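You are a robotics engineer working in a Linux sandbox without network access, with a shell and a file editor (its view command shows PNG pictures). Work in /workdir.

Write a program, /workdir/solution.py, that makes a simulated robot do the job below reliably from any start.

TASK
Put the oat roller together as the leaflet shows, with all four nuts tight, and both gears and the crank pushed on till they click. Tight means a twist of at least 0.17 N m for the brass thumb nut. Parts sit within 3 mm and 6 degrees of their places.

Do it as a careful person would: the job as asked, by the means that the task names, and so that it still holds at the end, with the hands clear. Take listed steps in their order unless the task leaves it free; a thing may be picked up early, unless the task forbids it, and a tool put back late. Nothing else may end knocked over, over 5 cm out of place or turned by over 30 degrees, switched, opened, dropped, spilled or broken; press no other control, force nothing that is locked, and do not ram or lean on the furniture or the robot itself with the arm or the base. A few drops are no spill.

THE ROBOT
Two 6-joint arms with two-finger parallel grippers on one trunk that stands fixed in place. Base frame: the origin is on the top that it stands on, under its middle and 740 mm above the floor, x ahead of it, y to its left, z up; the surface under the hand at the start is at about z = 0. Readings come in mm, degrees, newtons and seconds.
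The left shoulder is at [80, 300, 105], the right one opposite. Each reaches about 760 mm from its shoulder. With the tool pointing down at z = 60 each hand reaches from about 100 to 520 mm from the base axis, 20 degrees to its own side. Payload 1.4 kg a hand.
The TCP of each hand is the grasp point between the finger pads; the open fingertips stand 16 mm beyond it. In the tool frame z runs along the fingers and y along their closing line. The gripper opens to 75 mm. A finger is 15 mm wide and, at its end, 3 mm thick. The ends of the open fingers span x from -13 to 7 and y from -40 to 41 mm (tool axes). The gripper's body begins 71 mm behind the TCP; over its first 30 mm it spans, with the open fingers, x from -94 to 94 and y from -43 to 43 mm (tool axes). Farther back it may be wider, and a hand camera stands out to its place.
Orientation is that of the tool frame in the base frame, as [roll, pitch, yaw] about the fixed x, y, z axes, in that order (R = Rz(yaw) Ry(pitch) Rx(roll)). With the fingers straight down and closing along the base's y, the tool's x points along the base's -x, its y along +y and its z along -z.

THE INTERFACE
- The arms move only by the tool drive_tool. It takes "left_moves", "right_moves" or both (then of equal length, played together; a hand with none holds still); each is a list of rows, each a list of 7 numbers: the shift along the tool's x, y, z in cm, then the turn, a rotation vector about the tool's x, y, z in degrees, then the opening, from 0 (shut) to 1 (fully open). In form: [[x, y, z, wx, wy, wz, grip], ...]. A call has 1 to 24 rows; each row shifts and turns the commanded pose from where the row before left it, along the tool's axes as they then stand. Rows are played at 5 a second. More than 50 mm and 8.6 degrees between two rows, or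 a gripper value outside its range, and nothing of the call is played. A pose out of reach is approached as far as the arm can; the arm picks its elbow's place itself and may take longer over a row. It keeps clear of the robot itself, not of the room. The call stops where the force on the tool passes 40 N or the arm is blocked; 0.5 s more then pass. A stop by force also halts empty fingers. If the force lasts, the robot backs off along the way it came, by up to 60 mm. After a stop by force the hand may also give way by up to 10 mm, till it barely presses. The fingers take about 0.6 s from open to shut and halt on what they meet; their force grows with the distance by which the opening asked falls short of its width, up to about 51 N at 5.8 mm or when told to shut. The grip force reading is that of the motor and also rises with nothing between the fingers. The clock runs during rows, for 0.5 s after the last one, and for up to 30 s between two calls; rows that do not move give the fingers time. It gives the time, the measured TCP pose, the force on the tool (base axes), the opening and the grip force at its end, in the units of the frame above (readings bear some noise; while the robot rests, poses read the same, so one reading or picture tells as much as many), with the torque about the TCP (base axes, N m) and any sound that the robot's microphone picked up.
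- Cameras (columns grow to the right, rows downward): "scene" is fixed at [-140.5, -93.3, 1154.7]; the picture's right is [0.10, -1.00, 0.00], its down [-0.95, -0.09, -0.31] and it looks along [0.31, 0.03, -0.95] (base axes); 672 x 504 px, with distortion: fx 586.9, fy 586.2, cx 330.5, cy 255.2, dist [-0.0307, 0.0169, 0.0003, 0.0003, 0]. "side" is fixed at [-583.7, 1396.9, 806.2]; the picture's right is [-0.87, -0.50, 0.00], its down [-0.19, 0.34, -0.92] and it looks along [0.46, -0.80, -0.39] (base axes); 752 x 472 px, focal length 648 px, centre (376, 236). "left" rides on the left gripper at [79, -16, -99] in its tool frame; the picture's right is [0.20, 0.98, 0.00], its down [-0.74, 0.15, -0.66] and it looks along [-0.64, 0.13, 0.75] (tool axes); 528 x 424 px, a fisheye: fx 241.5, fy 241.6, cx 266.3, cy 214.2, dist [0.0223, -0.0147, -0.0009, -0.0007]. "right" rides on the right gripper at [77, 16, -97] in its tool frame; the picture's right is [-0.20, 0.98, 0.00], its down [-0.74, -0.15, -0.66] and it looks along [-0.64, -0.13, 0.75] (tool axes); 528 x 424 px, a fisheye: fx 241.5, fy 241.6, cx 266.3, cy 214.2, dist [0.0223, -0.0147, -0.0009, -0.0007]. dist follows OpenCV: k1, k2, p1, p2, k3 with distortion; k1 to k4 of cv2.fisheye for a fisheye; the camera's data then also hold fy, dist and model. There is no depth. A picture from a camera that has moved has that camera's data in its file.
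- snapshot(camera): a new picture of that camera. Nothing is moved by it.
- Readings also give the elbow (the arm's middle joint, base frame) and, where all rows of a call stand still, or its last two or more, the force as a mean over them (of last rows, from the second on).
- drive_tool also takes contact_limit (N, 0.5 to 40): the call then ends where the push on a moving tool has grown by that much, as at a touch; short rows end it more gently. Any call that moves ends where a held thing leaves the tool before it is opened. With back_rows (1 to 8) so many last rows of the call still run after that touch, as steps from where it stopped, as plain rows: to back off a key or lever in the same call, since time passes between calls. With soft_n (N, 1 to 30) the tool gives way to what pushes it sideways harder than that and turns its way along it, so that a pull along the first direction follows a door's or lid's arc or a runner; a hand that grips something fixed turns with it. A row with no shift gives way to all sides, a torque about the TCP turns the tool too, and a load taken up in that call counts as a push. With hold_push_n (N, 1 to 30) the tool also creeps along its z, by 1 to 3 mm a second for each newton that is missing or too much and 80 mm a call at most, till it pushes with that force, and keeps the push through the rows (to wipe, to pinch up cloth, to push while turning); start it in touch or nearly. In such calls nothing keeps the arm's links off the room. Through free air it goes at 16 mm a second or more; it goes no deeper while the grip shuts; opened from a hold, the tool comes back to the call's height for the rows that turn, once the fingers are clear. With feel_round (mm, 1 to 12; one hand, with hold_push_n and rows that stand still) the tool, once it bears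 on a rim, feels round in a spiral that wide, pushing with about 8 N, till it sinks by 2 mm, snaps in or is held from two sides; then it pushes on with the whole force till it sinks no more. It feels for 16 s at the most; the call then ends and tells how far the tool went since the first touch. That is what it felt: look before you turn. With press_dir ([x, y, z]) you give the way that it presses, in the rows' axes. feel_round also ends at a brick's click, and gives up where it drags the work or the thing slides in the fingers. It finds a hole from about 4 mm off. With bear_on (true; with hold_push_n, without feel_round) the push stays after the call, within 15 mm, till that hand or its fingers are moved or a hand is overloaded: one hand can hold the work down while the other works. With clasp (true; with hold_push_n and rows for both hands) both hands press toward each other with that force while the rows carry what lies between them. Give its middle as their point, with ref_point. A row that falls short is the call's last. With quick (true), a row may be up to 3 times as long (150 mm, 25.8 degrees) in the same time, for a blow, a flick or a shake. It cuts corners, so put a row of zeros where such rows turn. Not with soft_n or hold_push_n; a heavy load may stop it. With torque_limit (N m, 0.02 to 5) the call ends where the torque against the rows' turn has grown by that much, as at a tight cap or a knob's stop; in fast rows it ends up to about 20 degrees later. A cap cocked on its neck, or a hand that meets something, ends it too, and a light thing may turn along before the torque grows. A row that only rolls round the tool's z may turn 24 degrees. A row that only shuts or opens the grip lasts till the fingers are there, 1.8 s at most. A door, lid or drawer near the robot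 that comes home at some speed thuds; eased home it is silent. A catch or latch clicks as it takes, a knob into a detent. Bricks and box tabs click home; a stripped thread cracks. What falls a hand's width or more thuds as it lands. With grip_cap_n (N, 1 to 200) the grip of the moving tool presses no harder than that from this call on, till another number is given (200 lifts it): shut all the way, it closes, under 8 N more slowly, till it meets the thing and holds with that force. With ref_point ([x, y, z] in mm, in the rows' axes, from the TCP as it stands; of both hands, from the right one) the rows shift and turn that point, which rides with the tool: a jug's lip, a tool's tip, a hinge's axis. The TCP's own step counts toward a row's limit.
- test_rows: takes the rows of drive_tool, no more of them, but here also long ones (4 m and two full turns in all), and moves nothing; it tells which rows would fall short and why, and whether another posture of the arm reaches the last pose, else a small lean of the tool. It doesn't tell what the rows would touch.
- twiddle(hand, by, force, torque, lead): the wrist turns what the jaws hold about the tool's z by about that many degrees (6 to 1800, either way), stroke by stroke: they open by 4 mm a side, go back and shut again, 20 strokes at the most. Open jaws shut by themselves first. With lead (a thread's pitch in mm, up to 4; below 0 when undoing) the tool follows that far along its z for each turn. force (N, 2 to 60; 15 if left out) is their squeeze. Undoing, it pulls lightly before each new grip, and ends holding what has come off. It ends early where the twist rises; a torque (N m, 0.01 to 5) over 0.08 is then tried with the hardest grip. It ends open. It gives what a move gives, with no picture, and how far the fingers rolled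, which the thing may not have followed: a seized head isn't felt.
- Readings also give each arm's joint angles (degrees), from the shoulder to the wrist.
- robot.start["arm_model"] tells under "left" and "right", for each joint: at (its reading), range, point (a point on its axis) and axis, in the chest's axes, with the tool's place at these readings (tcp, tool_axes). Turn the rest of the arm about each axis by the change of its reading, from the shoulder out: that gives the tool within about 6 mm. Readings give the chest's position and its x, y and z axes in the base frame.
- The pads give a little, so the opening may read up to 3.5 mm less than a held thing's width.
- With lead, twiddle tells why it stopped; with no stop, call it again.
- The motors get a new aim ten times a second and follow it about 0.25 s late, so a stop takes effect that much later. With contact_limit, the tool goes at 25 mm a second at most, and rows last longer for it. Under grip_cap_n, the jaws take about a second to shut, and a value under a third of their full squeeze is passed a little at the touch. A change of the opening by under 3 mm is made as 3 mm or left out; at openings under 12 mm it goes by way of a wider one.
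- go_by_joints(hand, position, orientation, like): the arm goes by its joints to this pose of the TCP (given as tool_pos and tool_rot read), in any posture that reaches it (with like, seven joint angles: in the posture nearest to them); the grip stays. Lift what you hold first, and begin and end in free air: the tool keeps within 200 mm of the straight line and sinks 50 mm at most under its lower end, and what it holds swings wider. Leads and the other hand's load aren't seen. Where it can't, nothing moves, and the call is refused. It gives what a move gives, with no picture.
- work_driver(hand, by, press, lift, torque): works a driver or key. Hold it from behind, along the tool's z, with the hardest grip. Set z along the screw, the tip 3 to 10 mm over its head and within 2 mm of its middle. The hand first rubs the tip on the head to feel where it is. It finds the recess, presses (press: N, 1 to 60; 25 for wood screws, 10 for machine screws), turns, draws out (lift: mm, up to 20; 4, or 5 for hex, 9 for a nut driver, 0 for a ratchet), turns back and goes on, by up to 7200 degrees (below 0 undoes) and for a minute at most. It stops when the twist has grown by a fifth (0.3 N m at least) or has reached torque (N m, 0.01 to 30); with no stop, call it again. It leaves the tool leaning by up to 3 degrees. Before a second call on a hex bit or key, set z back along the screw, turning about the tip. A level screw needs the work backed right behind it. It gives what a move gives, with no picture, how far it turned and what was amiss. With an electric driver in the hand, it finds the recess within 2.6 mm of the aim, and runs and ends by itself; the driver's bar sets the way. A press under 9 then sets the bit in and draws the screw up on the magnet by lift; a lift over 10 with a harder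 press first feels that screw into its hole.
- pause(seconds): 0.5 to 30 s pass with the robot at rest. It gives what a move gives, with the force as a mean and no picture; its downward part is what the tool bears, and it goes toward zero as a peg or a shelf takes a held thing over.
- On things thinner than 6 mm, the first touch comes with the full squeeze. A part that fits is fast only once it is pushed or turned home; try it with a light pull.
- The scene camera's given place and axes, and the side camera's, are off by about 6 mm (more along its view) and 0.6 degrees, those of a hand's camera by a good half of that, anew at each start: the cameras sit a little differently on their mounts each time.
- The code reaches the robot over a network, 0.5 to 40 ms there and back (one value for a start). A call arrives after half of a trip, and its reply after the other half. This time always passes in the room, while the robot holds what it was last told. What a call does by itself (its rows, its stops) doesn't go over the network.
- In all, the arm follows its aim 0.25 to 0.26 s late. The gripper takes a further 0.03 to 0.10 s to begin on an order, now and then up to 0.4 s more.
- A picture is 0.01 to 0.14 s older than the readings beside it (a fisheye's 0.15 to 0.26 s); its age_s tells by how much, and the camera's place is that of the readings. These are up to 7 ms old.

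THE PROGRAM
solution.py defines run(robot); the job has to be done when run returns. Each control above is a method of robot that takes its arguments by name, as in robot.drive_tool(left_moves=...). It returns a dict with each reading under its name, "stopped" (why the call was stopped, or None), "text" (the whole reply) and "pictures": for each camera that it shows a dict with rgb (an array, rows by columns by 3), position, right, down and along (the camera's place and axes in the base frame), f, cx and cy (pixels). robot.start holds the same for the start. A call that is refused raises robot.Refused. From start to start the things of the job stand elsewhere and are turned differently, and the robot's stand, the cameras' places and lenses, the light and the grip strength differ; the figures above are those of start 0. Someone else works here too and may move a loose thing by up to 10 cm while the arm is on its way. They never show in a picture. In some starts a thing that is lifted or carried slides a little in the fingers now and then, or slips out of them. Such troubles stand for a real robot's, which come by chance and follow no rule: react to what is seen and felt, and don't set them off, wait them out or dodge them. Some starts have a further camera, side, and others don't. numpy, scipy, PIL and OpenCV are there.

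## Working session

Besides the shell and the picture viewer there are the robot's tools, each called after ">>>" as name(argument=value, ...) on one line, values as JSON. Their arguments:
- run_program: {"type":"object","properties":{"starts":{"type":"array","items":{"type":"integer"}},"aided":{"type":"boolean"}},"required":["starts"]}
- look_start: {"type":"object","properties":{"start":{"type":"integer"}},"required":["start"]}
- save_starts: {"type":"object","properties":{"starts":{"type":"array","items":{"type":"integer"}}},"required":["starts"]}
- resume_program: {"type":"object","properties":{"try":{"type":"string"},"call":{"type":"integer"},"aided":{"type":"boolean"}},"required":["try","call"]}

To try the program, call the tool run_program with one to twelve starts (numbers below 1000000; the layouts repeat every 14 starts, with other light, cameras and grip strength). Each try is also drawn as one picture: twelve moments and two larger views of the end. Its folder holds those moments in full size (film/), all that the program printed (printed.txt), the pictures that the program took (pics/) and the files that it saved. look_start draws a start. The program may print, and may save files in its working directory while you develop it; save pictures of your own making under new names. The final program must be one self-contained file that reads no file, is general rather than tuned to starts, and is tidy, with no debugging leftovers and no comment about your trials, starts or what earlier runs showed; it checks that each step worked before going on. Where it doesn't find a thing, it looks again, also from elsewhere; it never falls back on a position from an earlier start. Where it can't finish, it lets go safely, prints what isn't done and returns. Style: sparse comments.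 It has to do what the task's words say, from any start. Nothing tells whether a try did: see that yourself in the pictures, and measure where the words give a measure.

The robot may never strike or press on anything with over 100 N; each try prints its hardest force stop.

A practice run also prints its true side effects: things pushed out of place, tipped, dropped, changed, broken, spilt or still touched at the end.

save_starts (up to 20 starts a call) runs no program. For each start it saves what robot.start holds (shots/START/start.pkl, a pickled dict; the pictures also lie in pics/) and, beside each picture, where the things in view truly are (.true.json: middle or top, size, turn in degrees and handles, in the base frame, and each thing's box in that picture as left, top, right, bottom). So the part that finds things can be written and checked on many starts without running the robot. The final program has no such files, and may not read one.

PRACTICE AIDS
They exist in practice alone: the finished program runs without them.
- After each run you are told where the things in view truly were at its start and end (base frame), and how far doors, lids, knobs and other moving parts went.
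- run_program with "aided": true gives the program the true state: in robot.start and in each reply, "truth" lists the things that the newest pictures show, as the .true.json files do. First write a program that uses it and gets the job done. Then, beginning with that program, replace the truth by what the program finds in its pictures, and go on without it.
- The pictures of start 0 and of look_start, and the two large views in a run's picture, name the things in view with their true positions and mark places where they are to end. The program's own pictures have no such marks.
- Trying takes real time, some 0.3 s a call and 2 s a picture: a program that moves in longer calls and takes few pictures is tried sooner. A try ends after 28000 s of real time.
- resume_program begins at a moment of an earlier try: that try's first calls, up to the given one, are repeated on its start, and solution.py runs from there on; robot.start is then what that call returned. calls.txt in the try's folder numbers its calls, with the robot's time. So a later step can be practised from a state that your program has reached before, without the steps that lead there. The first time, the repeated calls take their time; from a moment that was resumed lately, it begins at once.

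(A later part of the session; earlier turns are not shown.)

View /tmp/m.png

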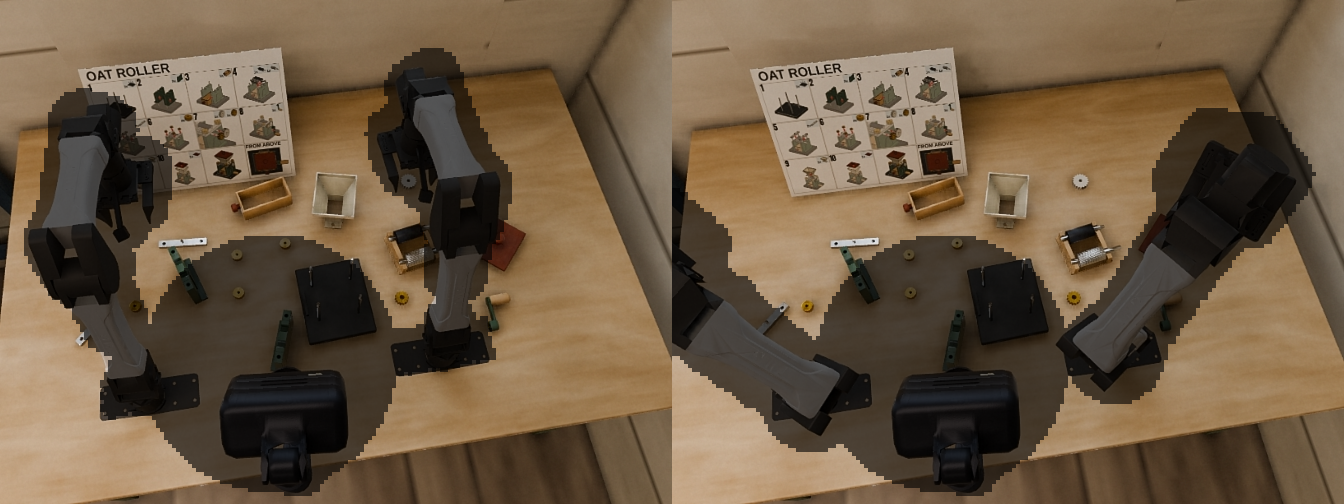

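View /workdir/runs/037_start160/film.png

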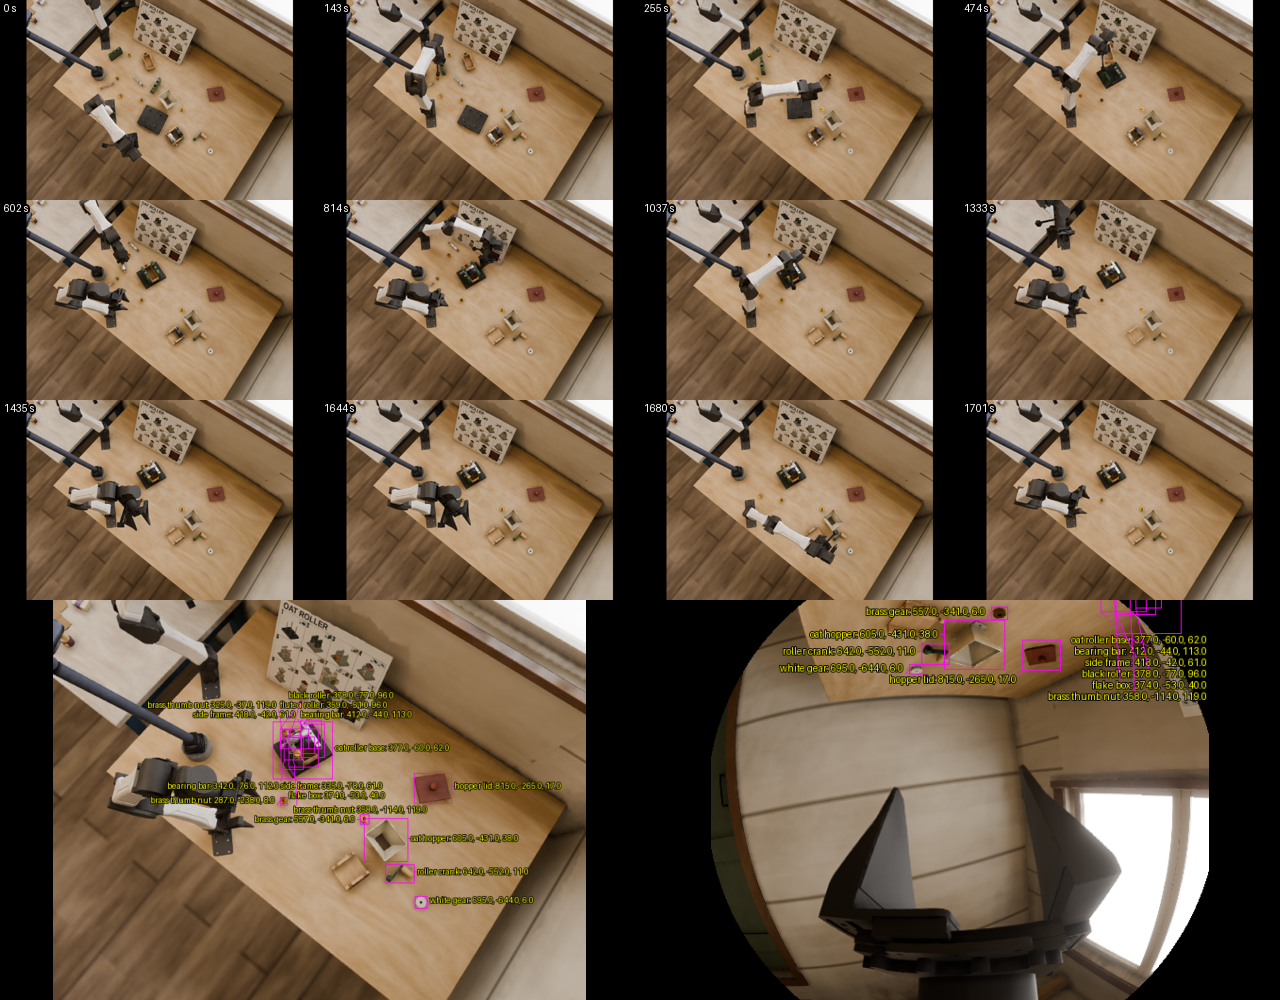

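View /workdir/runs/037_start157/film.png

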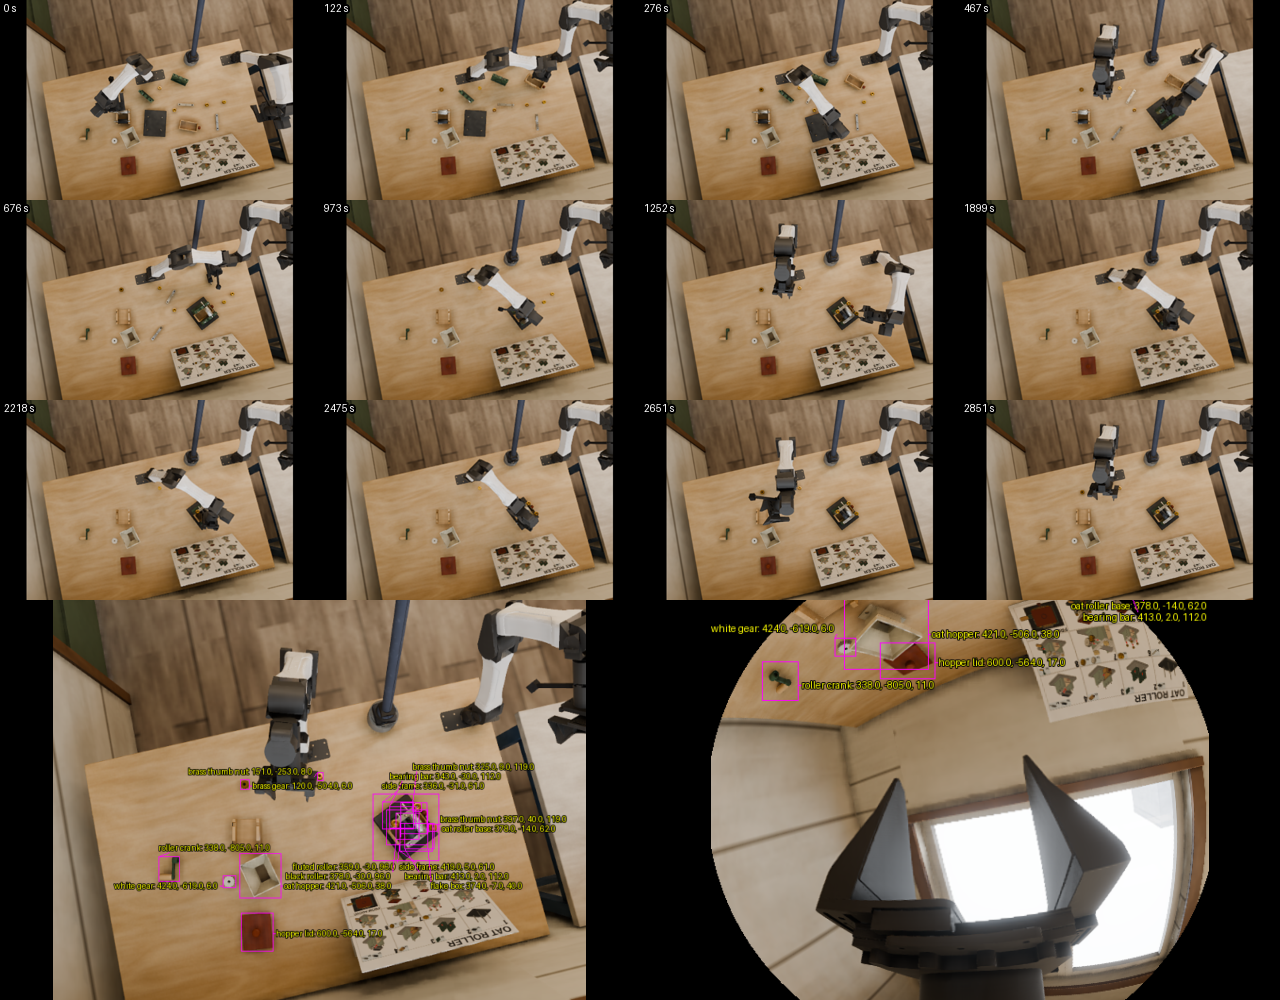

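```bash
cd /workdir; cat src/h_find.py
```

```text
# ---------------------------------------------------------------- finding things

# Brightness, red over green and green over blue (logarithms, against the table), and how busy the picture is there.
TONES = np.array([
    [(0.0, 0.0, 0.0, 0.14), (0.08, 0.025, 0.047, 0.11)], [(-1.06, -0.05, -0.1, 0.3), (0.39, 0.11, 0.18, 0.2)],
    [(-0.79, -0.15, 0.14, 0.38), (0.37, 0.14, 0.13, 0.1)], [(-0.73, 0.48, 0.28, 0.36), (0.28, 0.24, 0.27, 0.16)],
    [(-0.25, 0.12, 0.42, 0.44), (0.24, 0.08, 0.42, 0.06)], [(-0.01, -0.07, -0.1, 0.39), (0.2, 0.06, 0.11, 0.07)],
    [(-0.15, -0.05, -0.08, 0.41), (0.23, 0.08, 0.13, 0.07)], [(-0.28, 0.12, 0.23, 0.42), (0.27, 0.08, 0.21, 0.08)]], np.float32)
LEVELS = np.array([0, 12, 21, 38, 58, 79, 130, 200, 263])
CELL = 5
TWO_WAYS = ('base', 'frame', 'cradle', 'box')
TUMBLES = {'frame': ((-1, 0, 0), (1, 0, 0)), 'box': ((-1, 0, 0), (1, 0, 0), (0, 1, 0), (0, 0, 1)),
           'bar': ((1, 0, 0),), 'nut': ((1, 0, 0), (0, 0, 1)), 'white gear': ((1, 0, 0),), 'brass gear': ((1, 0, 0),),
           'crank': ((-1, 0, 0), (4, 0, 3), (4, 1, 3), (4, -1, 3)), 'hopper': ((1, 0, 0), (0, 1, 0), (0, 0, 1))}
EVERYWHERE = ((-300, -1050), (1100, 1050))


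class Shot:
    """A picture kept for searching, with the robot masked out."""

    def __init__(self, world, eye, pic):
        self.world, self.eye, self.q, self.view = world, eye, eye.q, View(pic)
        self.pic = pic  #D
        lens, I = self.view.lens, inv(eye.camera)
        rays = lens.rays(np.mgrid[1.5:lens.h:4, 1.5:lens.w:4][::-1].transpose(1, 2, 0))
        balls = [FIXED_BALLS, np.c_[FOOT_PLATES[::3], np.full(len(FOOT_PLATES[::3]), 10)]]
        balls += [np.column_stack(arm_balls(h, h.q, h is not eye)) + [0, 0, 0, 6 if h.settled else 18] for h in world.hands]
        balls = np.vstack(balls)
        C = apply(I, balls[:, :3])
        far = np.linalg.norm(C, axis=1)
        seen = far > balls[:, 3] + (70 if eye in world.hands else 0)
        limit = np.sqrt(far ** 2 - np.minimum(balls[:, 3], far) ** 2)[seen]
        self.robot = np.array([(row @ C[seen].T > limit).any(-1) for row in rays])
        self.view.free = self.full_size(~self.robot)
        if eye in world.hands:
            M = inv(eye.pose) @ eye.camera
            self.robot |= hand_shape(round(eye.opening)).hides(M[:3, 3], apply(M, 400 * rays.reshape(-1, 3)), 2).reshape(rays.shape[:2])
        self.robot |= rays[..., 2] < 0.47

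    def full_size(self, mask):
        return cv2.resize(mask.astype(np.uint8), self.view.rgb.shape[1::-1], interpolation=cv2.INTER_NEAREST)

    def refresh(self):
        """Takes up the latest camera estimate, and masks the things that are known."""
        self.camera = self.eye.camera_at(self.q)
        self.view.free = self.full_size(~self.robot)
        for thing in self.world.known:
            self.cover(thing)

    def cover(self, thing):
        for corners in thing.shape.corners:
            P = corners if len(corners) > 8 else (corners + np.linspace(0, 0.5, 5)[:, None, None, None] * (corners[:, None] - corners))
            P = apply(inv(self.camera) @ thing.pose, P.reshape(-1, 3))
            P = P[unit(P)[:, 2] > 0.2]
            if len(P):
                cv2.fillConvexPoly(self.view.free, cv2.convexHull(np.round(self.view.lens.project(P)).astype(np.int32)), 0)

    def sharpness(self, P):
        """How much the picture can tell about these points (0 to 1), and their pixels."""
        Pc = apply(inv(self.camera), P)
        uv = self.view.lens.project(Pc)
        fine = np.minimum(1.5 * self.view.lens.fx / np.linalg.norm(Pc, axis=-1), 1) ** 2
        return fine * self.view.inside(Pc, uv), uv

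    @cached_property
    def paints(self):
        """How well each pixel agrees with each paint (0 to 1)."""
        corners = np.array([t.middle[:2] for t in self.world.things if t.pose[:2, 3].any()] + [(-60, 0), (200, 0), (60, 200), (60, -200)])
        table = np.c_[self.world.rng.dirichlet(np.full(len(corners), 0.2), 3000) @ corners, np.zeros(3000)]
        weight, uv = self.sharpness(table)
        tone = np.log(self.view.soft + 6) @ np.array([[0.5, 1, 0], [0.5, -1, 1], [0, 0, -1]], np.float32)
        if np.count_nonzero(weight) < 30:
            return None
        plain = np.median(lookup(tone, uv[weight > 0]), 0)
        tone -= plain
        busy = cv2.GaussianBlur(np.linalg.norm(self.view.field(0), axis=2), (0, 0), 3)
        light, red, yellow = tone.transpose(2, 0, 1)
        bare = np.float32((busy < 0.25) & (light > -0.75) & (yellow > -0.08 - 0.3 * np.minimum(light, 0)) & (red < 0.1 - 0.12 * light))
        local = cv2.GaussianBlur(bare[..., None] * tone, (0, 0), 16) / (cv2.GaussianBlur(bare, (0, 0), 16)[..., None] + 0.03)
        tone = np.dstack([tone - local, busy])
        odds = np.dstack([np.prod(1 + ((tone - mean) / sd) ** 2 / 5, 2) ** -1.5 / np.sqrt(sd.prod()) for mean, sd in TONES])
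        return np.uint8(255 * odds / odds.max(2, keepdims=True))


class Guise:
    """One way in which a kind of thing can lie, with sample points (x, y, level, paint) of how it looks from above."""

    def __init__(self, kind, rest=np.eye(4), stock=()):
        self.shape, self.stock = shape_of(kind, stock), stock
        rest = shift(*-apply(rest, self.shape.middle)[:2]) @ rest
        self.rest = shift(z=max(-apply(rest, self.shape.hull)[:, 2].min(), 0)) @ rest
        P, paint = self.shape.skin
        top = np.random.default_rng(0).permutation(len(P))[:1500]
        top = top[~self.shape.hides(apply(inv(self.rest), (0, 0, 5000)), P[top], -0.4)]
        P, paint = apply(self.rest, P[top]), paint[top]
        level = np.abs(P[:, 2:] - LEVELS).argmin(1)
        near = np.flatnonzero(np.abs(P[:, 2] - LEVELS[level]) < 8)
        shares = np.sqrt(np.bincount(paint[near]))
        near = np.concatenate([near[paint[near] == k][:int(60 * share / shares.sum())] for k, share in enumerate(shares)])
        self.inner, self.level, self.paint = P[near, :2], level[near], paint[near]
        eye = apply(inv(self.rest), (0, 0, 5000))
        P = self.shape.edges(eye)
        P, D = (x[~self.shape.hides(eye, P)] for x in (apply(self.rest, P), self.shape.along @ self.rest[:3, :3].T))
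        level = np.abs(P[:, 2:] - LEVELS).argmin(1)
        near = np.random.default_rng(0).permutation(np.flatnonzero((np.abs(P[:, 2] - LEVELS[level]) < 8) & (np.abs(D[:, 2]) < 0.1)))[:70]
        self.edge, self.edge_level, self.edge_way = P[near, :2], level[near], np.arctan2(D[near, 0], -D[near, 1])
        flat = apply(self.rest, self.shape.hull)[:, :2]
        sides, ways = ConvexHull(flat).equations, unit(rz(np.arange(-30, 330, 30.0))[:, :2, 0] * np.ptp(flat, axis=0))
        reach = ((11 - sides[:, 2]) / np.maximum(ways @ sides[:, :2].T, 1e-6)).min(1)
        self.outer = (ways * reach[:, None]).reshape(4, 3, 2)
        self.outer_level = level[cKDTree(P[:, :2]).query(self.outer)[1]]
        self.radius = np.linalg.norm(flat, axis=1).max()
        upright = abs(self.rest[2, 2]) > 0.99
        span = 1 if kind in ROUND and upright else 180 if upright and kind in ('base', 'bar', 'hopper', 'lid') else 360
        self.yaws = np.linspace(0, span, int(span / np.clip(520 / self.radius, 5, 15)) or 1, endpoint=False)


def resting(shape, down):
    """How a shape lies on the face of its hull that is met going `down` from its centre."""
    faces = ConvexHull(shape.hull).equations
    normal = faces[np.argmin(faces[:, :3] @ down / (faces @ np.r_[shape.centre, 1])), :3]
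    side = unit(np.cross(normal, (0.01, 1, 0.01) if abs(normal[1]) < 0.7 else (1, 0, 0)))
    return pose([side, np.cross(side, normal), -normal])


@lru_cache(None)
def fallen_guises(kind):
    return [Guise(kind, resting(shape_of(kind), down)) for down in TUMBLES.get(kind, ())]


@lru_cache(None)
def guises(kind):
    if kind == 'cradle':
        return [Guise(kind, stock=stock) for stock in (ROLLERS, ROLLERS[::-1])]
    return [Guise(kind, rx(a)) for a in (90, -90)] if kind == 'crank' else [Guise(kind)]


class Chart:
    """The paints seen at each place and height over a part of the table, pooled over some shots."""

    def __init__(self, world, shots, area):
        self.world = world
        for shot in shots:
            shot.refresh()
        self.shots = [shot for shot in shots if shot.paints is not None]
        self.x, self.y = (np.arange(lo, hi, CELL, np.float32) for lo, hi in zip(*area))
        self.paints = np.zeros((len(LEVELS), len(PAINTS), len(self.x), len(self.y)), np.float32)
        self.edges = np.zeros((len(LEVELS), len(self.x), len(self.y)), np.complex64)
        for paints, edges, z in zip(self.paints, self.edges, LEVELS):
            P = np.dstack([*np.meshgrid(self.x, self.y, indexing='ij'), np.full(edges.shape, z, np.float32)])
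            total = np.full(edges.shape, 0.04, np.float32)
            for shot in self.shots:
                weight, uv = map(np.float32, shot.sharpness(P))
                for k in (0, 4):
                    paints[k:k + 4] += cv2.remap(shot.paints[..., k:k + 4], uv, None, cv2.INTER_LINEAR).transpose(2, 0, 1) * weight
                field = cv2.remap(shot.view.field(1.8), uv, None, cv2.INTER_LINEAR).view(np.complex64)[..., 0]
                across = np.sqrt(field).conj()
                across = sum((across * d).real * k for d, k in zip(np.gradient(uv.view(np.complex64)[..., 0]), (1, 1j)))
                edges += across ** 2 / (np.abs(across) ** 2 + 1e-9) * np.abs(field) * weight
                total += weight
            paints /= 255 * total
            edges /= total

    def mean(self, maps, points, yaw):
        """For each place, the mean of the maps at the points of a thing that lies there."""
        total = np.zeros((len(self.x), len(self.y)), np.float32)
        for image, (i, j) in zip(maps, np.round(points @ rz(yaw)[:2, :2].T / CELL).astype(int)):
            h, w = max(len(self.x) - abs(i), 0), max(len(self.y) - abs(j), 0)
            total[max(-i, 0):, max(-j, 0):][:h, :w] += image[max(i, 0):, max(j, 0):][:h, :w]
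        return total / len(points)

    def fits(self, guise):
        """For each yaw and place: how well the thing's paints show with bare table on all four sides, and its edges as well."""
        @lru_cache(30)
        def across(level, sector):
            return np.ascontiguousarray((self.edges[level] * np.complex64(np.exp(-2j * np.pi * sector / 12))).real)

        P = self.paints
        around = np.maximum(P[:, 0], 0.7 * P[:, -1]) * (1 - 0.7 * P[:, np.bincount(guise.paint).argmax()])
        around += 0.5 * np.maximum(1 - 2 * P.max(1), 0) + 0.05
        around = np.maximum(around, around[0])
        inner = [P[level, paint] for level, paint in zip(guise.level, guise.paint)]
        sides = [([around[level] for level in levels], points) for levels, points in zip(guise.outer_level, guise.outer)]
        colours, scores = np.zeros((2, len(guise.yaws), len(self.x), len(self.y)), np.uint8)
        for k, yaw in enumerate(guise.yaws):
            colour = self.mean(inner, guise.inner, yaw) * np.prod([self.mean(*side, yaw) for side in sides], 0) ** 0.25
            sectors = np.round((guise.edge_way + np.radians(yaw)) * 12 / np.pi).astype(int) % 12
            edges = self.mean(map(across, guise.edge_level, sectors), guise.edge, yaw) + 0.1
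            colours[k], scores[k] = np.clip([200 * colour, 400 * colour * edges], 0, 255)
        return colours, scores

    def candidates(self, guise, count, hints):
        """Likely poses, the hinted ones among them, each with its colour score."""
        x, y = self.x[:, None], self.y
        colours, scores = self.fits(guise)
        if guise.shape is shape_of('leaflet', ()):
            for layer, facing in zip(scores, np.radians(guise.yaws)):
                layer *= x * np.cos(facing) + y * np.sin(facing) > 250
        else:
            scores *= (np.hypot(x - 60, np.abs(y) - 300) < 880) & (x > -250)
        best, found = scores.max(0), []
        for T in hints:
            flat = T @ inv(guise.rest)
            i, j = np.abs(self.x - flat[0, 3]).argmin(), np.abs(self.y - flat[1, 3]).argmin()
            if flat[2, 2] > 0.99:
                found.append((colours[:, max(i - 1, 0):i + 2, max(j - 1, 0):j + 2].max() / 200, T))
        for thing in self.world.known:
            for x, y, _, r in placed(thing.pose, thing.shape.balls):
                cv2.circle(best, (int((y - self.y[0]) / CELL), int((x - self.x[0]) / CELL)), int(r / CELL), 0, -1)
        for _ in range(count):
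            i, j = np.unravel_index(best.argmax(), best.shape)
            if best[i, j] < 20:
                break
            cv2.circle(best, (int(j), int(i)), int(guise.radius / CELL) + 1, 0, -1)
            n = int(guise.radius / CELL / 3)
            i, j = max(i - n, 0), max(j - n, 0)
            near = scores[:, i:i + 2 * n + 1, j:j + 2 * n + 1]
            by_yaw = near.max((1, 2))
            peaks = (by_yaw >= np.roll(by_yaw, 1)) & (by_yaw >= np.roll(by_yaw, -1)) & (by_yaw > 0.75 * by_yaw.max())
            peaks = sorted(np.flatnonzero(peaks), key=by_yaw.__getitem__, reverse=True)[:4]
            for k in peaks if guise.radius > 20 else range(len(guise.yaws)):
                a, b = np.unravel_index(near[k].argmax(), near[k].shape)
                found.append((colours[k, i + a, j + b] / 200, shift(self.x[i + a], self.y[j + b]) @ rz(guise.yaws[k]) @ guise.rest))
        return found

    def tracks(self, shape, T, count):
        """A shape's edges in the shots that show it best, each with a weight."""
        worth = np.array([shot.sharpness(apply(T, shape.point[::8]))[0].mean() for shot in self.shots])
        found = [(Track(self.shots[k].view, shape, inv(self.shots[k].camera) @ T, []), worth[k]) for k in np.argsort(-worth)[:count]]
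        return [(track, weight) for track, weight in found if len(track.shown) > 15]

    def edge_fit(self, guise, T):
        """Slides and turns a pose onto the edges seen: (score, pose)."""
        score, free = 0.0, np.eye(6)[:, 2:5] * [0.1 * (len(guise.yaws) > 1), *[2.5 + guise.radius / 16] * 2]
        for scale in (1, 0.4):
            flat, tracks = pose(T[:3, :3].T, guise.shape.middle), self.tracks(guise.shape, T, 4)
            if not tracks:
                return 0.0, T
            parts = [(track.view, *track.slide(90, self.world.rng), weight) for track, weight in tracks]
            score, g = search([(view, uv, angle * weight, J @ adjoint(flat) @ free * scale) for view, uv, angle, J, weight in parts],
                              self.world.rng, 400, 2)
            T = nudge(T @ flat, free * scale @ g) @ inv(flat)
            if score < 0.15:
                break
        return score, T

    def match(self, shape, T, only=None):
        """The share of a shape's edges (or of `only` some) that the shots show just where they belong."""
        slack = adjoint(shift(*shape.middle)) @ np.diag(spread(0.3, 1.2) ** 2) @ adjoint(shift(*shape.middle)).T
        hits, total = 0.0, 0.03
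        for track, weight in self.tracks(shape, T, 6):
            track.measure(track.Z, 3)
            change = np.zeros(6)
            for blur in (1.3, 0.9, 0.7, 0.6):
                H, b = track.normal_equations(change, blur)
                change = np.linalg.solve(H + inv(slack), b)
            share = track.share * (1 if only is None else only[track.shown])
            weight *= min(share.sum() / 12, 1)
            hits, total = hits + weight * np.minimum(track.hit * 1.6, 1) @ share / (share.sum() + 1e-6), total + weight
        return hits / total

    def crowded(self, guise, T):
        P = apply(T, guise.shape.skin[0][::5])
        near = [t for t in self.world.known if np.linalg.norm(t.middle - P.mean(0)) < t.shape.radius + guise.shape.radius]
        return any(np.mean(t.shape.depth(apply(inv(t.pose), P)).min(1) < 0.5) > 0.12 for t in near)

    def take(self, thing, guise, T):
        self.world.put_on_table(thing, T, 2, 2)
        for kind, at in zip(guise.stock, CRADLE_SEATS):
            self.world.put(self.world.of(kind)[0], T @ shift(0, *at), None, spread((0.01, 0.3, 1.5), (3, 2, 0.3)))
        for shot, member in product(self.shots, [thing, *self.world.of(*guise.stock)]):
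            shot.cover(member)

    def lead(self, first, second):
        """By how much one (guise, pose) shows better than another, judged by the edges that they do not share."""
        points = [apply(T, guise.shape.edges(apply(inv(T), T[:3, 3] + (0, 0, 900)))) for guise, T in (first, second)]
        a, b = (self.match(guise.shape, T, cKDTree(others).query(own)[0] > 2.5)
                for (guise, T), own, others in zip((first, second), points, points[::-1]))
        return a - b

    def stop_shown(self, T):
        """How plainly the back stop's face shows as a dark strip, with the base at T; below zero if it does not."""
        total = 0.0
        for shot in self.shots:
            y = 59.5 if apply(inv(T), shot.camera[:3, 3])[1] < 62 else 66
            rows = [(y, 18.8), (y, 21.5), (y, 24.5), (y, 27.5), (y, 30), (46, 18.8)]
            (seen, face), (also, beside) = (shot.sharpness(apply(T, [[(x, *row) for x in xs] for row in rows]))
                                            for xs in (range(-22, 23, 4), (-58, -50, -42, -34, 34, 42, 50, 58)))
            if np.mean(seen > 0) > 0.85 and np.mean(also > 0) > 0.85:
                a, b = (np.median(np.log(lookup(shot.view.soft, uv).mean(-1) + 6), 1) for uv in (face, beside))
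                darker, pixels = (b - a)[:-1].max() - max(b[-1] - a[-1], 0), np.linalg.norm(face[0] - face[4], axis=1).mean()
                total += np.clip(darker - 0.12, -0.08, 0.3) * min(pixels / 4, 1) ** 2
        return total

    def best_twin(self, kind, guise, T):
        """Of a pose and its look-alikes, the one that shows best, and its lead over the next."""
        about = T @ inv(guise.rest) @ shift(-7 * (kind == 'frame'))
        turned = about @ rz(180) @ inv(about) @ T
        if kind == 'base':
            leads = self.stop_shown(T) - self.stop_shown(turned)
        else:
            turned = self.edge_fit(guise, turned)[1]
            leads = self.lead((guise, T), (guise, turned))
        T = turned if leads < 0 else T
        if guise.stock:
            guise = max(guises(kind), key=lambda g: self.stock_fit(g, T))
        return guise, T, abs(leads)

    def stock_fit(self, guise, T):
        """How much brighter the fluted roller's place is than the black one's."""
        light = {kind: np.zeros(2) for kind in ROLLERS}
        for shot, (kind, at) in product(self.shots, zip(guise.stock, CRADLE_SEATS)):
            weight, uv = shot.sharpness(apply(T @ shift(0, *at), [(x, 0, 8) for x in range(-20, 21, 4)]))
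            light[kind] += weight @ np.log(lookup(shot.view.soft, uv).mean(1) + 6), weight.sum() + 1e-6
        return np.divide(*light['fluted roller']) - np.divide(*light['black roller'])

    def ranked(self, kind, count, hints, fallen):
        found = []
        for guise in guises(kind) + (fallen_guises(kind) if fallen else []):
            for colour, T in self.candidates(guise, count, hints):
                edges, T = self.edge_fit(guise, T)
                match = self.match(guise.shape, T) if edges > 0.12 else 0
                if match > 0.5:
                    found.append((0.4 * colour + edges + 0.6 * match - 0.03 * (guise not in guises(kind)), guise, T))
                self.tried(kind, colour, edges, match, T)  #D
        return sorted(found, key=lambda f: -f[0])

    def find(self, things, least):
        """Places those of the lost things that show clearly, large ones first."""
        for kind in COUNT:
            wanted = [t for t in things if t.kind == kind and t.lost and not (kind in ROLLERS and self.world.of('cradle')[0].lost)]
            hints = [t.pose for t in wanted if t.pose[:2, 3].any()]
            count, fallen = len(wanted) + 4 + 4 * (kind == 'brass gear'), any(t.dropped for t in wanted)
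            for score, guise, T in self.ranked(kind, count, hints, fallen) if wanted else []:
                if wanted and score > least and not self.crowded(guise, T):
                    thing = wanted.pop()
                    thing.sure = 1.0
                    if kind in TWO_WAYS and guise in guises(kind):
                        guise, T, thing.sure = self.best_twin(kind, guise, T)
                    self.take(thing, guise, T)
```

```bash
cd /workdir; cat src/l_job.py
```

```text
# ---------------------------------------------------------------- the job

CARRIERS = {'fluted roller': 'frame', 'black roller': 'frame', 'white gear': 'black roller', 'brass gear': 'fluted roller',
            'crank': 'fluted roller', 'hopper': 'bar', 'lid': 'hopper'}
RING = rz(np.arange(0, 360, 60.0))[:, :3, 0]
PRESS_SPOTS = {'frame': [(0, -30, 82), (0, 0, 82), (0, 30, 82)], 'bar': [(0, -26, 9.8), (0, 26, 9.8)],
               'white gear': 9 * RING + (0, 0, 12), 'brass gear': 10 * RING + (0, 0, 12), 'crank': [(17, 0, 0), (17, 0, -5)]}
CLOSING_SPOTS = {'frame': [(2.6, 0, 16), (2.6, 0, 26)], 'bar': [(0, 0, 5), (0, -20, 5), (0, 20, 5)]}
ASIDE = {'box': 2.2, 'fluted roller': 2.8, 'black roller': 2.8, 'hopper': 2.8, 'lid': 2.8}
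NUT_TRAVEL = 1960


def swing_of(crank):
    return np.degrees(twist_of(inv(crank.seat.goal) @ crank.rel)[0])


class Job(Hauler):
    def anchor(self, kind):
        """The kit's frame as it is given by the parts that a kind of part sits on."""
        carriers = self.world.of(CARRIERS.get(kind))
        if not carriers:
            return self.base.pose
        own = [(-40, 0, 0), (40, 0, 0)] if len(carriers) == 1 else [(0, 0, 0)]
        due, found = (np.vstack([apply(T, own) for T in poses]) for poses in zip(*[(t.seat.goal, t.rel) for t in carriers]))
        angle = np.angle(complex(*(found[1] - found[0])[:2]) / complex(*(due[1] - due[0])[:2]), True)
        return self.base.pose @ shift(*found.mean(0)) @ rz(angle) @ shift(*-due.mean(0))

    def fetch(self, kind, seats):
        """Gets a part into a hand that can put it in one of the seats: (arm, seat)."""
        relays = cleared = 0
        for _ in range(12):
            self.review()
            things, places = self.loose(kind), [seat.on(self.anchor(kind)) for seat in seats]
            if any(self.right(thing) for thing in things if has_toppled(thing)):
                continue
            for slack in (0, 1, 2)[min(relays // 2, 2):]:
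                takers = self.place_ways(things[0], places, slack)
                if takers:
                    break
            direct = self.carry_ways(things, places, slack)
            log('FETCH', kind, slack, [round(w.cost, 1) for w in direct[:3]], [round(w.cost, 1) for w in takers[:3]])  #D
            least = takers[0].cost + slack if takers else np.inf

            def easier(skip):
                return [way for way in self.place_ways(things[0], places, 0, skip) if way.cost < least - 1.3]

            if least > 3.2 + cleared and self.make_way(easier, ()):
                cleared += 1
            elif not takers and not direct:
                break
            else:
                thing = direct[0].thing if direct else min(things, key=lambda t: np.linalg.norm(t.middle - self.base.middle))
                if not direct or not relays and direct[0].cost > least + 3.5:
                    givers, relays = self.lay_hold(thing), relays + 1
                    if not direct and self.carry_ways([thing], places, slack) or self.relay(thing, givers, takers):
                        continue
                    if not direct and relays > 4:
                        break
                    if not direct:
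                        self.put_aside(thing, [(*thing.middle[:2], 60)])
                        continue
                self.pick(direct[0].thing, direct[0])
                return direct[0].arm, seats[direct[0].place]
        raise Trouble('the %s cannot be brought to its place' % kind)

    def mount(self, kind):
        taken = [t.seat.goal[:3, 3] for t in self.world.of(kind) if t.seat]
        arm, seat = self.fetch(kind, [s for s in SEATS[kind] if not any(np.allclose(s.goal[:3, 3], p) for p in taken)])
        thing, arm.clicked = arm.held, False
        turn, spare = self.insert(arm, lambda: seat.on(self.anchor(kind)))
        place = seat.on(self.anchor(kind))
        if kind == 'box':
            self.lower_box(arm, place, turn, spare)
        elif kind in CLICKING:
            self.push_on(arm, place, turn)
        else:
            if kind == 'frame':
                self.slide(arm, place, turn, 4, within=3.5)
                arm.line(moved(place.at(2), place.lean) @ turn @ inv(thing.rel), 3, trust=0)
            if not self.slide(arm, place, turn, place.short, place.lean) and place.left(thing.pose) > place.short + 6:
                raise Trouble('the %s sticks on its way in' % kind)
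        thing.seat, thing.clicked = copy(seat), arm.clicked
        thing.seat.goal = moved(seat.goal, seat.home) @ (np.eye(4) if kind == 'crank' else turn)
        self.let_go(arm, arm.hold.opening(spare), self.base)
        return thing, arm

    def lower_box(self, arm, place, turn, spare):
        """Brings the box down clear of the back stop, as far as the hand allows, and then up against it."""
        room, tool = Room(arm, alone=True), turn @ inv(arm.held.rel)
        clear = [d for d in (0.5, 3) if room.crowding(place.at(d, moved(place.goal, place.home) @ tool)[None], arm.hold.opening(spare)) < np.inf]
        short = min(clear + [place.short])
        if not self.slide(arm, place, turn, short + 1.5, within=2.5):
            raise Trouble('the box sticks on its way in')
        arm.line(moved(place.at(short), place.lean) @ tool, 2, trust=0, rest=3)

    def push_on(self, arm, place, turn):
        """Slides the held part along its shaft and pushes till it clicks, or as hard as the wrist can."""
        thing = arm.held
        if place.left(thing.pose) > 5:
            self.slide(arm, place, turn, 3.5, within=2.5)
        if place.left(thing.pose) > 8:
            raise Trouble('the %s sticks on its shaft' % thing.kind)
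        if not arm.clicked:
            self.push(arm, place.goal @ turn @ inv(thing.rel), thing.rel[:3, 3], place.out, (6, 12, 18, 24, 30))

    def inspect(self, arm, thing):
        """Fits a part that was put in to a new picture, starting from each of the ways in which it may sit."""
        home, view = thing.seat.on(inv(self.base.pose) @ self.anchor(thing.kind)), View(arm.picture())
        arm.look(view, thing)
        sd = np.hypot(home.play, spread(0.8, 0.3 + 1.7 * np.abs(home.out @ home.goal[:3, :3])))
        guesses = [home.goal, thing.rel, home.at(4), home.at(8)]
        if thing.kind == 'crank':
            swing = twist_of(inv(home.goal) @ thing.rel)[0]
            guesses, sd[0] = [home.at(d) @ rx(np.degrees(swing) * k) for d in (0, 3.5) for k in (1, 0.5, 0)], 0.12
        self.world.try_starts(arm, view, thing, guesses, sd)
        wider = [spread((0, k, k) if thing.kind in ROLLERS else (k, k, k * (thing.kind not in ROUND)), k) for k in (2.5, 6)]
        self.world.widen(arm, view, thing, wider, shift(*thing.shape.middle))

    def misfit(self, thing):
        """How far a part is from home along its way in and across it, and by what angle."""
        kind, place = thing.kind, thing.seat.on(self.anchor(thing.kind))
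        axis = 0 if kind in (*ROLLERS, 'crank') else 2
        tilt = np.degrees(np.arccos(min(place.goal[:3, axis] @ thing.pose[:3, axis], 1)))
        aside, angle = gap(place.at(place.left(thing.pose)), thing.pose)
        log('MISFIT', kind, thing.match, np.round([place.left(thing.pose), aside, tilt, angle], 1), self.off(thing, place, np.eye(4)))  #D
        return place.left(thing.pose), aside, angle if kind in ('box', 'hopper', 'lid') else tilt

    def sits(self, thing):
        left, aside, angle = self.misfit(thing)
        return left < 2 and aside < ASIDE.get(thing.kind, 5) and angle < (8 if thing.kind in ROUND else 4.5)

    def check(self, thing, arm):
        """Looks how a part sits, from more sides if that is in doubt; False if it does not show."""
        self.world.loosen(self.base, spread((0, 0, 0.3), (0.5, 0.5, 0)))
        sights, shun, before = [], [], thing.rel
        for _ in range(3):
            arm, thing.rel = arm or self.vantage(thing.middle, 170, shun), before
            self.inspect(arm, thing)
            if (thing.match or 0) > 0.42:
                fine = self.sits(thing) or thing.kind == 'nut' and not thing.clicked and self.misfit(thing)[1] < 2.5
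                if fine and thing.match > 0.55:
                    return True
                sights.append((thing.match + 0.08 * fine, thing.rel))
                if len(sights) > 1:
                    break
            shun, arm = shun + [arm.camera[:3, 3]], None
        thing.rel = max(sights, key=lambda sight: sight[0])[1] if sights else before
        return bool(sights)

    def finish(self, thing, arm):
        """Checks that a part is home, and presses or screws it home or takes it up again if it is not."""
        kind, seat = thing.kind, thing.seat
        for tries in range(5):
            if not self.check(thing, arm):
                if self.has_fallen(thing):
                    break
                thing.rel = seat.goal
            (left, aside, angle), place = self.misfit(thing), seat.on(self.anchor(kind))
            if self.sits(thing) and (thing.clicked or kind not in (*CLICKING, 'nut') or kind in CLICKING and tries > 1):
                return
            if kind == 'nut' and aside < 5:
                arm = self.screw(thing, arm)
            elif kind == 'box' and left < 2 and angle < 4.5 and tries < 2:
                arm = self.push_in(thing)
            elif kind in PRESS_SPOTS and aside < 5:
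                spots = np.array(PRESS_SPOTS[kind], float)
                heights = apply(thing.rel, spots) @ seat.out
                forces = (8, 16, 24, 32, 40, 48) if kind in CLICKING else (5, 10 + 5 * tries)
                arm = self.press(thing, place, spots[heights > heights.max() - 1.2], forces, 14 * (kind in ROUND))
                thing.clicked |= arm.clicked
            else:
                self.take_out(thing, place)
                break
        raise Trouble('the %s does not sit right' % kind)

    def take_out(self, thing, place):
        self.world.hand_over(thing, None)
        thing.seat = None
        for way in self.pick_ways(thing)[:1]:
            self.pick(thing, way)
            way.arm.place = place

    def close_up(self, thing):
        """Pushes a frame or bar inward against its studs, so that the shafts stand out far enough for the gears to click."""
        side = np.sign(thing.rel[0, 3])
        out = side * self.base.pose[:3, 0]
        spots = np.array(CLOSING_SPOTS[thing.kind]) + 8 * np.round(out @ thing.pose[:3, :3])
        arm = self.press(thing, Place(moved(thing.pose, -1.5 * out), out=out), spots, (7, 12, 18, 25), lean=84, enough=11)
        self.world.put(thing, moved(thing.seat.goal, (-0.7 * side, 0, 0)), self.base, 0.7 * thing.seat.play)
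        for roller in self.world.of(*ROLLERS):
            self.world.loosen(roller, spread(0, (0.7, 0, 0)))
        self.world.loosen(self.base, spread((0, 0, 0.3), (1, 1, 0)))
        arm.look()
        show_truth(self, thing.kind, *ROLLERS)  #D

    def push_in(self, box):
        """Pushes the box by its knob up against the back stop."""
        arm = self.shove(box, self.base.pose @ box.seat.goal, (0, -77.5, 22), -self.base.pose[:3, 1], 3.5)
        self.world.put(box, box.seat.goal, self.base, box.seat.play)
        arm.look()
        show_truth(self, 'box')  #D
        return arm

    def hang(self, crank):
        """Swings the crank down to hang straight, pushing farther where it does not follow."""
        past = 0.8
        for _ in range(6):
            swing = swing_of(crank)
            log('SWING', swing)  #D
            if abs(swing) < 3:
                return
            side, goal = np.sign(swing), crank.pose @ rx(-swing)
            self.check(crank, self.shove(crank, goal, (44, 11 * side, -55), side * goal[:3, 1], past))
            past = min(past + 3.5, 12) if abs(swing_of(crank) - swing) < 2 else 0.8

    def has_fallen(self, thing):
        """Whether a part that does not show in its seat lies on the table instead."""
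        rel, spot, thing.dropped = thing.rel, self.base.middle[:2], True
        if self.find([thing], [self.shoot(self.scene)], (spot - 260, spot + 260), 0.8):
            thing.seat, thing.lost = None, True
            return True
        thing.dropped = False
        self.world.put(thing, rel, self.base, spread(1, 1))
        return False

    def sweep(self, arm, nut):
        """The longest clear arc of tool poses round a nut, in the tightening direction, with its worth."""
        room, found = Room(arm, (nut,), alone=True), [(-9, None)]
        axis = shift(*nut.pose[:2, 3], self.base.pose[2, 3] + BAR_TOP + 12.5)
        for lean in (-45, -35, -25, -15, 0):
            G = axis @ rz(-np.arange(0, 360, 10.0)) @ DOWN @ ry(lean) @ shift(z=-10)
            Q, margin = arm.joints_for(G, False)
            clear = [m > 5 and room.crowding(T[None], 34) < 1 for T, m in zip(G, margin)]
            for i in np.flatnonzero(clear):
                arc = [i]
                for k in np.arange(i + 1, i + 19) % 36:
                    if not clear[k] or np.abs(Q[k] - Q[arc[-1]]).max() > 22:
                        break
                    arc.append(k)
                arc = arc[:len(arc) - 1 + len(arc) % 2]
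                found.append((len(arc) + min(margin[arc].min(), 20) / 20 + lean / 100, G[arc]))
        return max(found, key=lambda f: f[0])

    def run_down(self, arm, nut, arc):
        """Spins a nut with quick, light strokes to just short of its seat."""
        aims = list(arm.chain.forward(arm.joints_for(arc[::2])[0]))
        for _ in range(50):
            count = min(len(aims), int((NUT_TRAVEL - nut.turned) / 20) + 1)
            if count < 3:
                break
            here = int(np.argmin([gap(arm.aim, A)[1] for A in aims]))
            back = [arm.aim] + aims[here::-1][1:] + aims[:1]
            done = arm.play(back + aims[:count], [34] * len(back) + [20] * count, quick=True)
            nut.turned += 20 * (count - 1 if done else np.argmin([gap(arm.aim, A)[1] for A in aims]))
            log('stroke', nut.turned, arm.stopped, round(self.twist(arm, nut), 2), arm.opening, arm.squeeze, arm.force)  #D
        arm.resync()

    def twist(self, arm, nut):
        return arm.torque[2] + np.cross(arm.pose[:3, 3] - nut.pose[:3, 3], arm.force)[2] / 1000

    def tighten(self, arm, nut, arc):
        """Turns a nut on with the hardest grip until it resists well beyond the twist asked for."""
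        Q = arm.joints_for(arc)[0]
        for _ in range(2500 // (10 * len(arc))):
            here = int(np.abs(Q - arm.q).sum(1).argmin())
            arm.fingers(34)
            arm.follow(Q[here::-1], trust=0, rest=1, quick=True)
            arm.fingers(0)
            if not 19 < arm.opening < 26:
                raise Trouble('the grip on a nut failed')
            arm.follow(Q[1:], trust=0, rest=0, torque_limit=0.22)
            log('tighten', arm.stopped, self.twist(arm, nut), arm.opening, arm.force, int(np.abs(Q - arm.q).sum(1).argmin()))  #D
            if arm.stopped or self.twist(arm, nut) > 0.18:
                T = arm.pose
                for extra in (4, 9, 14):
                    arm.line(shift(*nut.pose[:3, 3]) @ rz(-extra) @ shift(*-nut.pose[:3, 3]) @ T, trust=0, rest=0)
                    log('  more', extra, self.twist(arm, nut), arm.opening, arm.force)  #D
                    if self.twist(arm, nut) > 0.35:
                        return True
        return False

    def screw(self, nut, near):
        self.world.pin(nut, nut.seat.at(nut.seat.left(nut.rel)), nut.seat.play)
        _, arc, arm = max(((*self.sweep(a, nut), a) for a in self.arms), key=lambda f: f[0] + 2 * (f[2] is near))
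        if arc is None or len(arc) < 5:
            raise Trouble('a nut cannot be turned')
        log('ARC', arm.side, len(arc), arc[0][:3, 2])  #D
        start = int(np.argmin([gap(arm.pose, G)[1] for G in arc[::2]])) * 2
        self.go(arm, arm.joints_for(arc[start] @ shift(z=-30))[0], 34)
        arm.look()
        arc = moved(arc, apply(self.base.pose, nut.seat.goal[:3, 3]) + 12.5 * UP - apply(arc[0], (0, 0, 10)))
        arm.line(arc[start])
        arm.settle(arc[start], (0, 0, 10), within=0.6)
        self.run_down(arm, nut, arc)
        self.world.put(nut, nut.seat.at(0.5), self.base, spread((0.2, 0.2, 0.01), (0.2, 0.2, 2)))
        nut.clicked = self.tighten(arm, nut, arc)
        arm.resync()
        arm.fingers(34)
        arm.retreat()
        return arm

    def fit(self, kind):
        """Fits one more part of a kind."""
        thing, arm = next(((t, None) for t in self.world.of(kind) if t.seat and not t.done), None) or self.mount(kind)
        self.finish(thing, arm)
        thing.done, self.tried = True, None
        if kind != 'crank':
            self.world.pin(thing, inv(self.base.pose) @ self.anchor(kind) @ thing.seat.goal, thing.seat.play)
        show_truth(self, kind)  #D

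    def persist(self, step, *arguments, tries=6):
        for tries_left in range(tries)[::-1]:
            try:
                step(*arguments)
                log('STEP OK', step.__name__, [getattr(a, 'kind', a) for a in arguments], 'clock', Counter.last.get('clock'))  #D
                return
            except Exception as trouble:
                self.free_hands(trouble)
                if time.time() - T0 > TIME_CAP: raise  #D
                if not tries_left:
                    raise

    def free_hands(self, trouble):
        for _ in range(3):
            with suppress(Exception):
                return self.recover(trouble)
            log('RECOVERY FAILED')  #D
        for arm in self.arms:
            if arm.held:
                self.abandon(arm)

    def abandon(self, arm):
        """Takes the held thing back to where it was picked up, lowers it until it meets something, and lets go."""
        thing, T = arm.held, arm.hold.origin
        rise = max(-apply(T @ thing.rel, thing.shape.hull)[:, 2].min(), 0)
        ways = [arm.joints_for(moved(T, (rise + height) * UP)) for height in (20, 40, 10)]
        for q, _ in sorted(ways, key=lambda way: way[1] < 0):
            with suppress(Trouble):
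                self.go(arm, q)
                break
        for share in (1, 0.8, 0.6, 0.4):
            with suppress(Trouble):
                arm.line(moved(arm.pose, share * (T[2, 3] - arm.pose[2, 3]) * UP), 4, trust=0, contact_limit=5 + arm.load)
                break
        thing.lost = thing.dropped = True
        self.let_go(arm, arm.hold.opening(4), None)

    def finishing_touches(self, kind):
        """What is left to do once all parts of a kind are in: (step, part) pairs."""
        if kind == 'box':
            return [(self.push_in, box) for box in self.world.of('box')]
        if kind == 'black roller':
            return [(self.close_up, frame) for frame in self.world.of('frame')]
        if kind == 'bar':
            return [(self.close_up, bar) for bar in self.world.of('bar') if bar.rel[0, 3] > 0]
        return [(self.hang, crank) for crank in self.world.of('crank') if kind == 'crank']

    def assemble(self):
        self.persist(self.survey)
        self.persist(self.bring_base)
        for kind in SEATS:
            checkpoint(self, kind.split()[0])  #D
            for _ in range(COUNT[kind]):
                self.persist(self.fit, kind, tries=10)
            for step, thing in self.finishing_touches(kind):
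                with suppress(Exception):
                    self.persist(step, thing, tries=5 if kind == 'crank' else 3)

    def stand_back(self):
        for arm in self.arms * 2:
            with suppress(Exception):
                self.park(arm)

    def shortcomings(self):
        for thing in (thing for kind in SEATS for thing in self.world.of(kind)):
            if not thing.done:
                yield 'a %s is not fitted' % thing.kind
            elif thing.kind in CLICKING and not thing.clicked:
                yield 'the %s was not heard to click' % thing.kind
            elif thing.kind == 'crank' and abs(swing_of(thing)) > 6:
                yield 'the crank does not hang straight'


def run(robot):
    robot = Counter(robot)  #D
    job = Job(robot)
    try:
        job.assemble()
    except Exception as trouble:
        log('STEP FAILED', traceback.format_exc()[-900:])  #D
        print('Stopped:', trouble)
    job.stand_back()
    missing = list(job.shortcomings())
    print('Not done: ' + '; '.join(missing) if missing else 'The oat roller is put together.')
    log('END', missing)  #D
```

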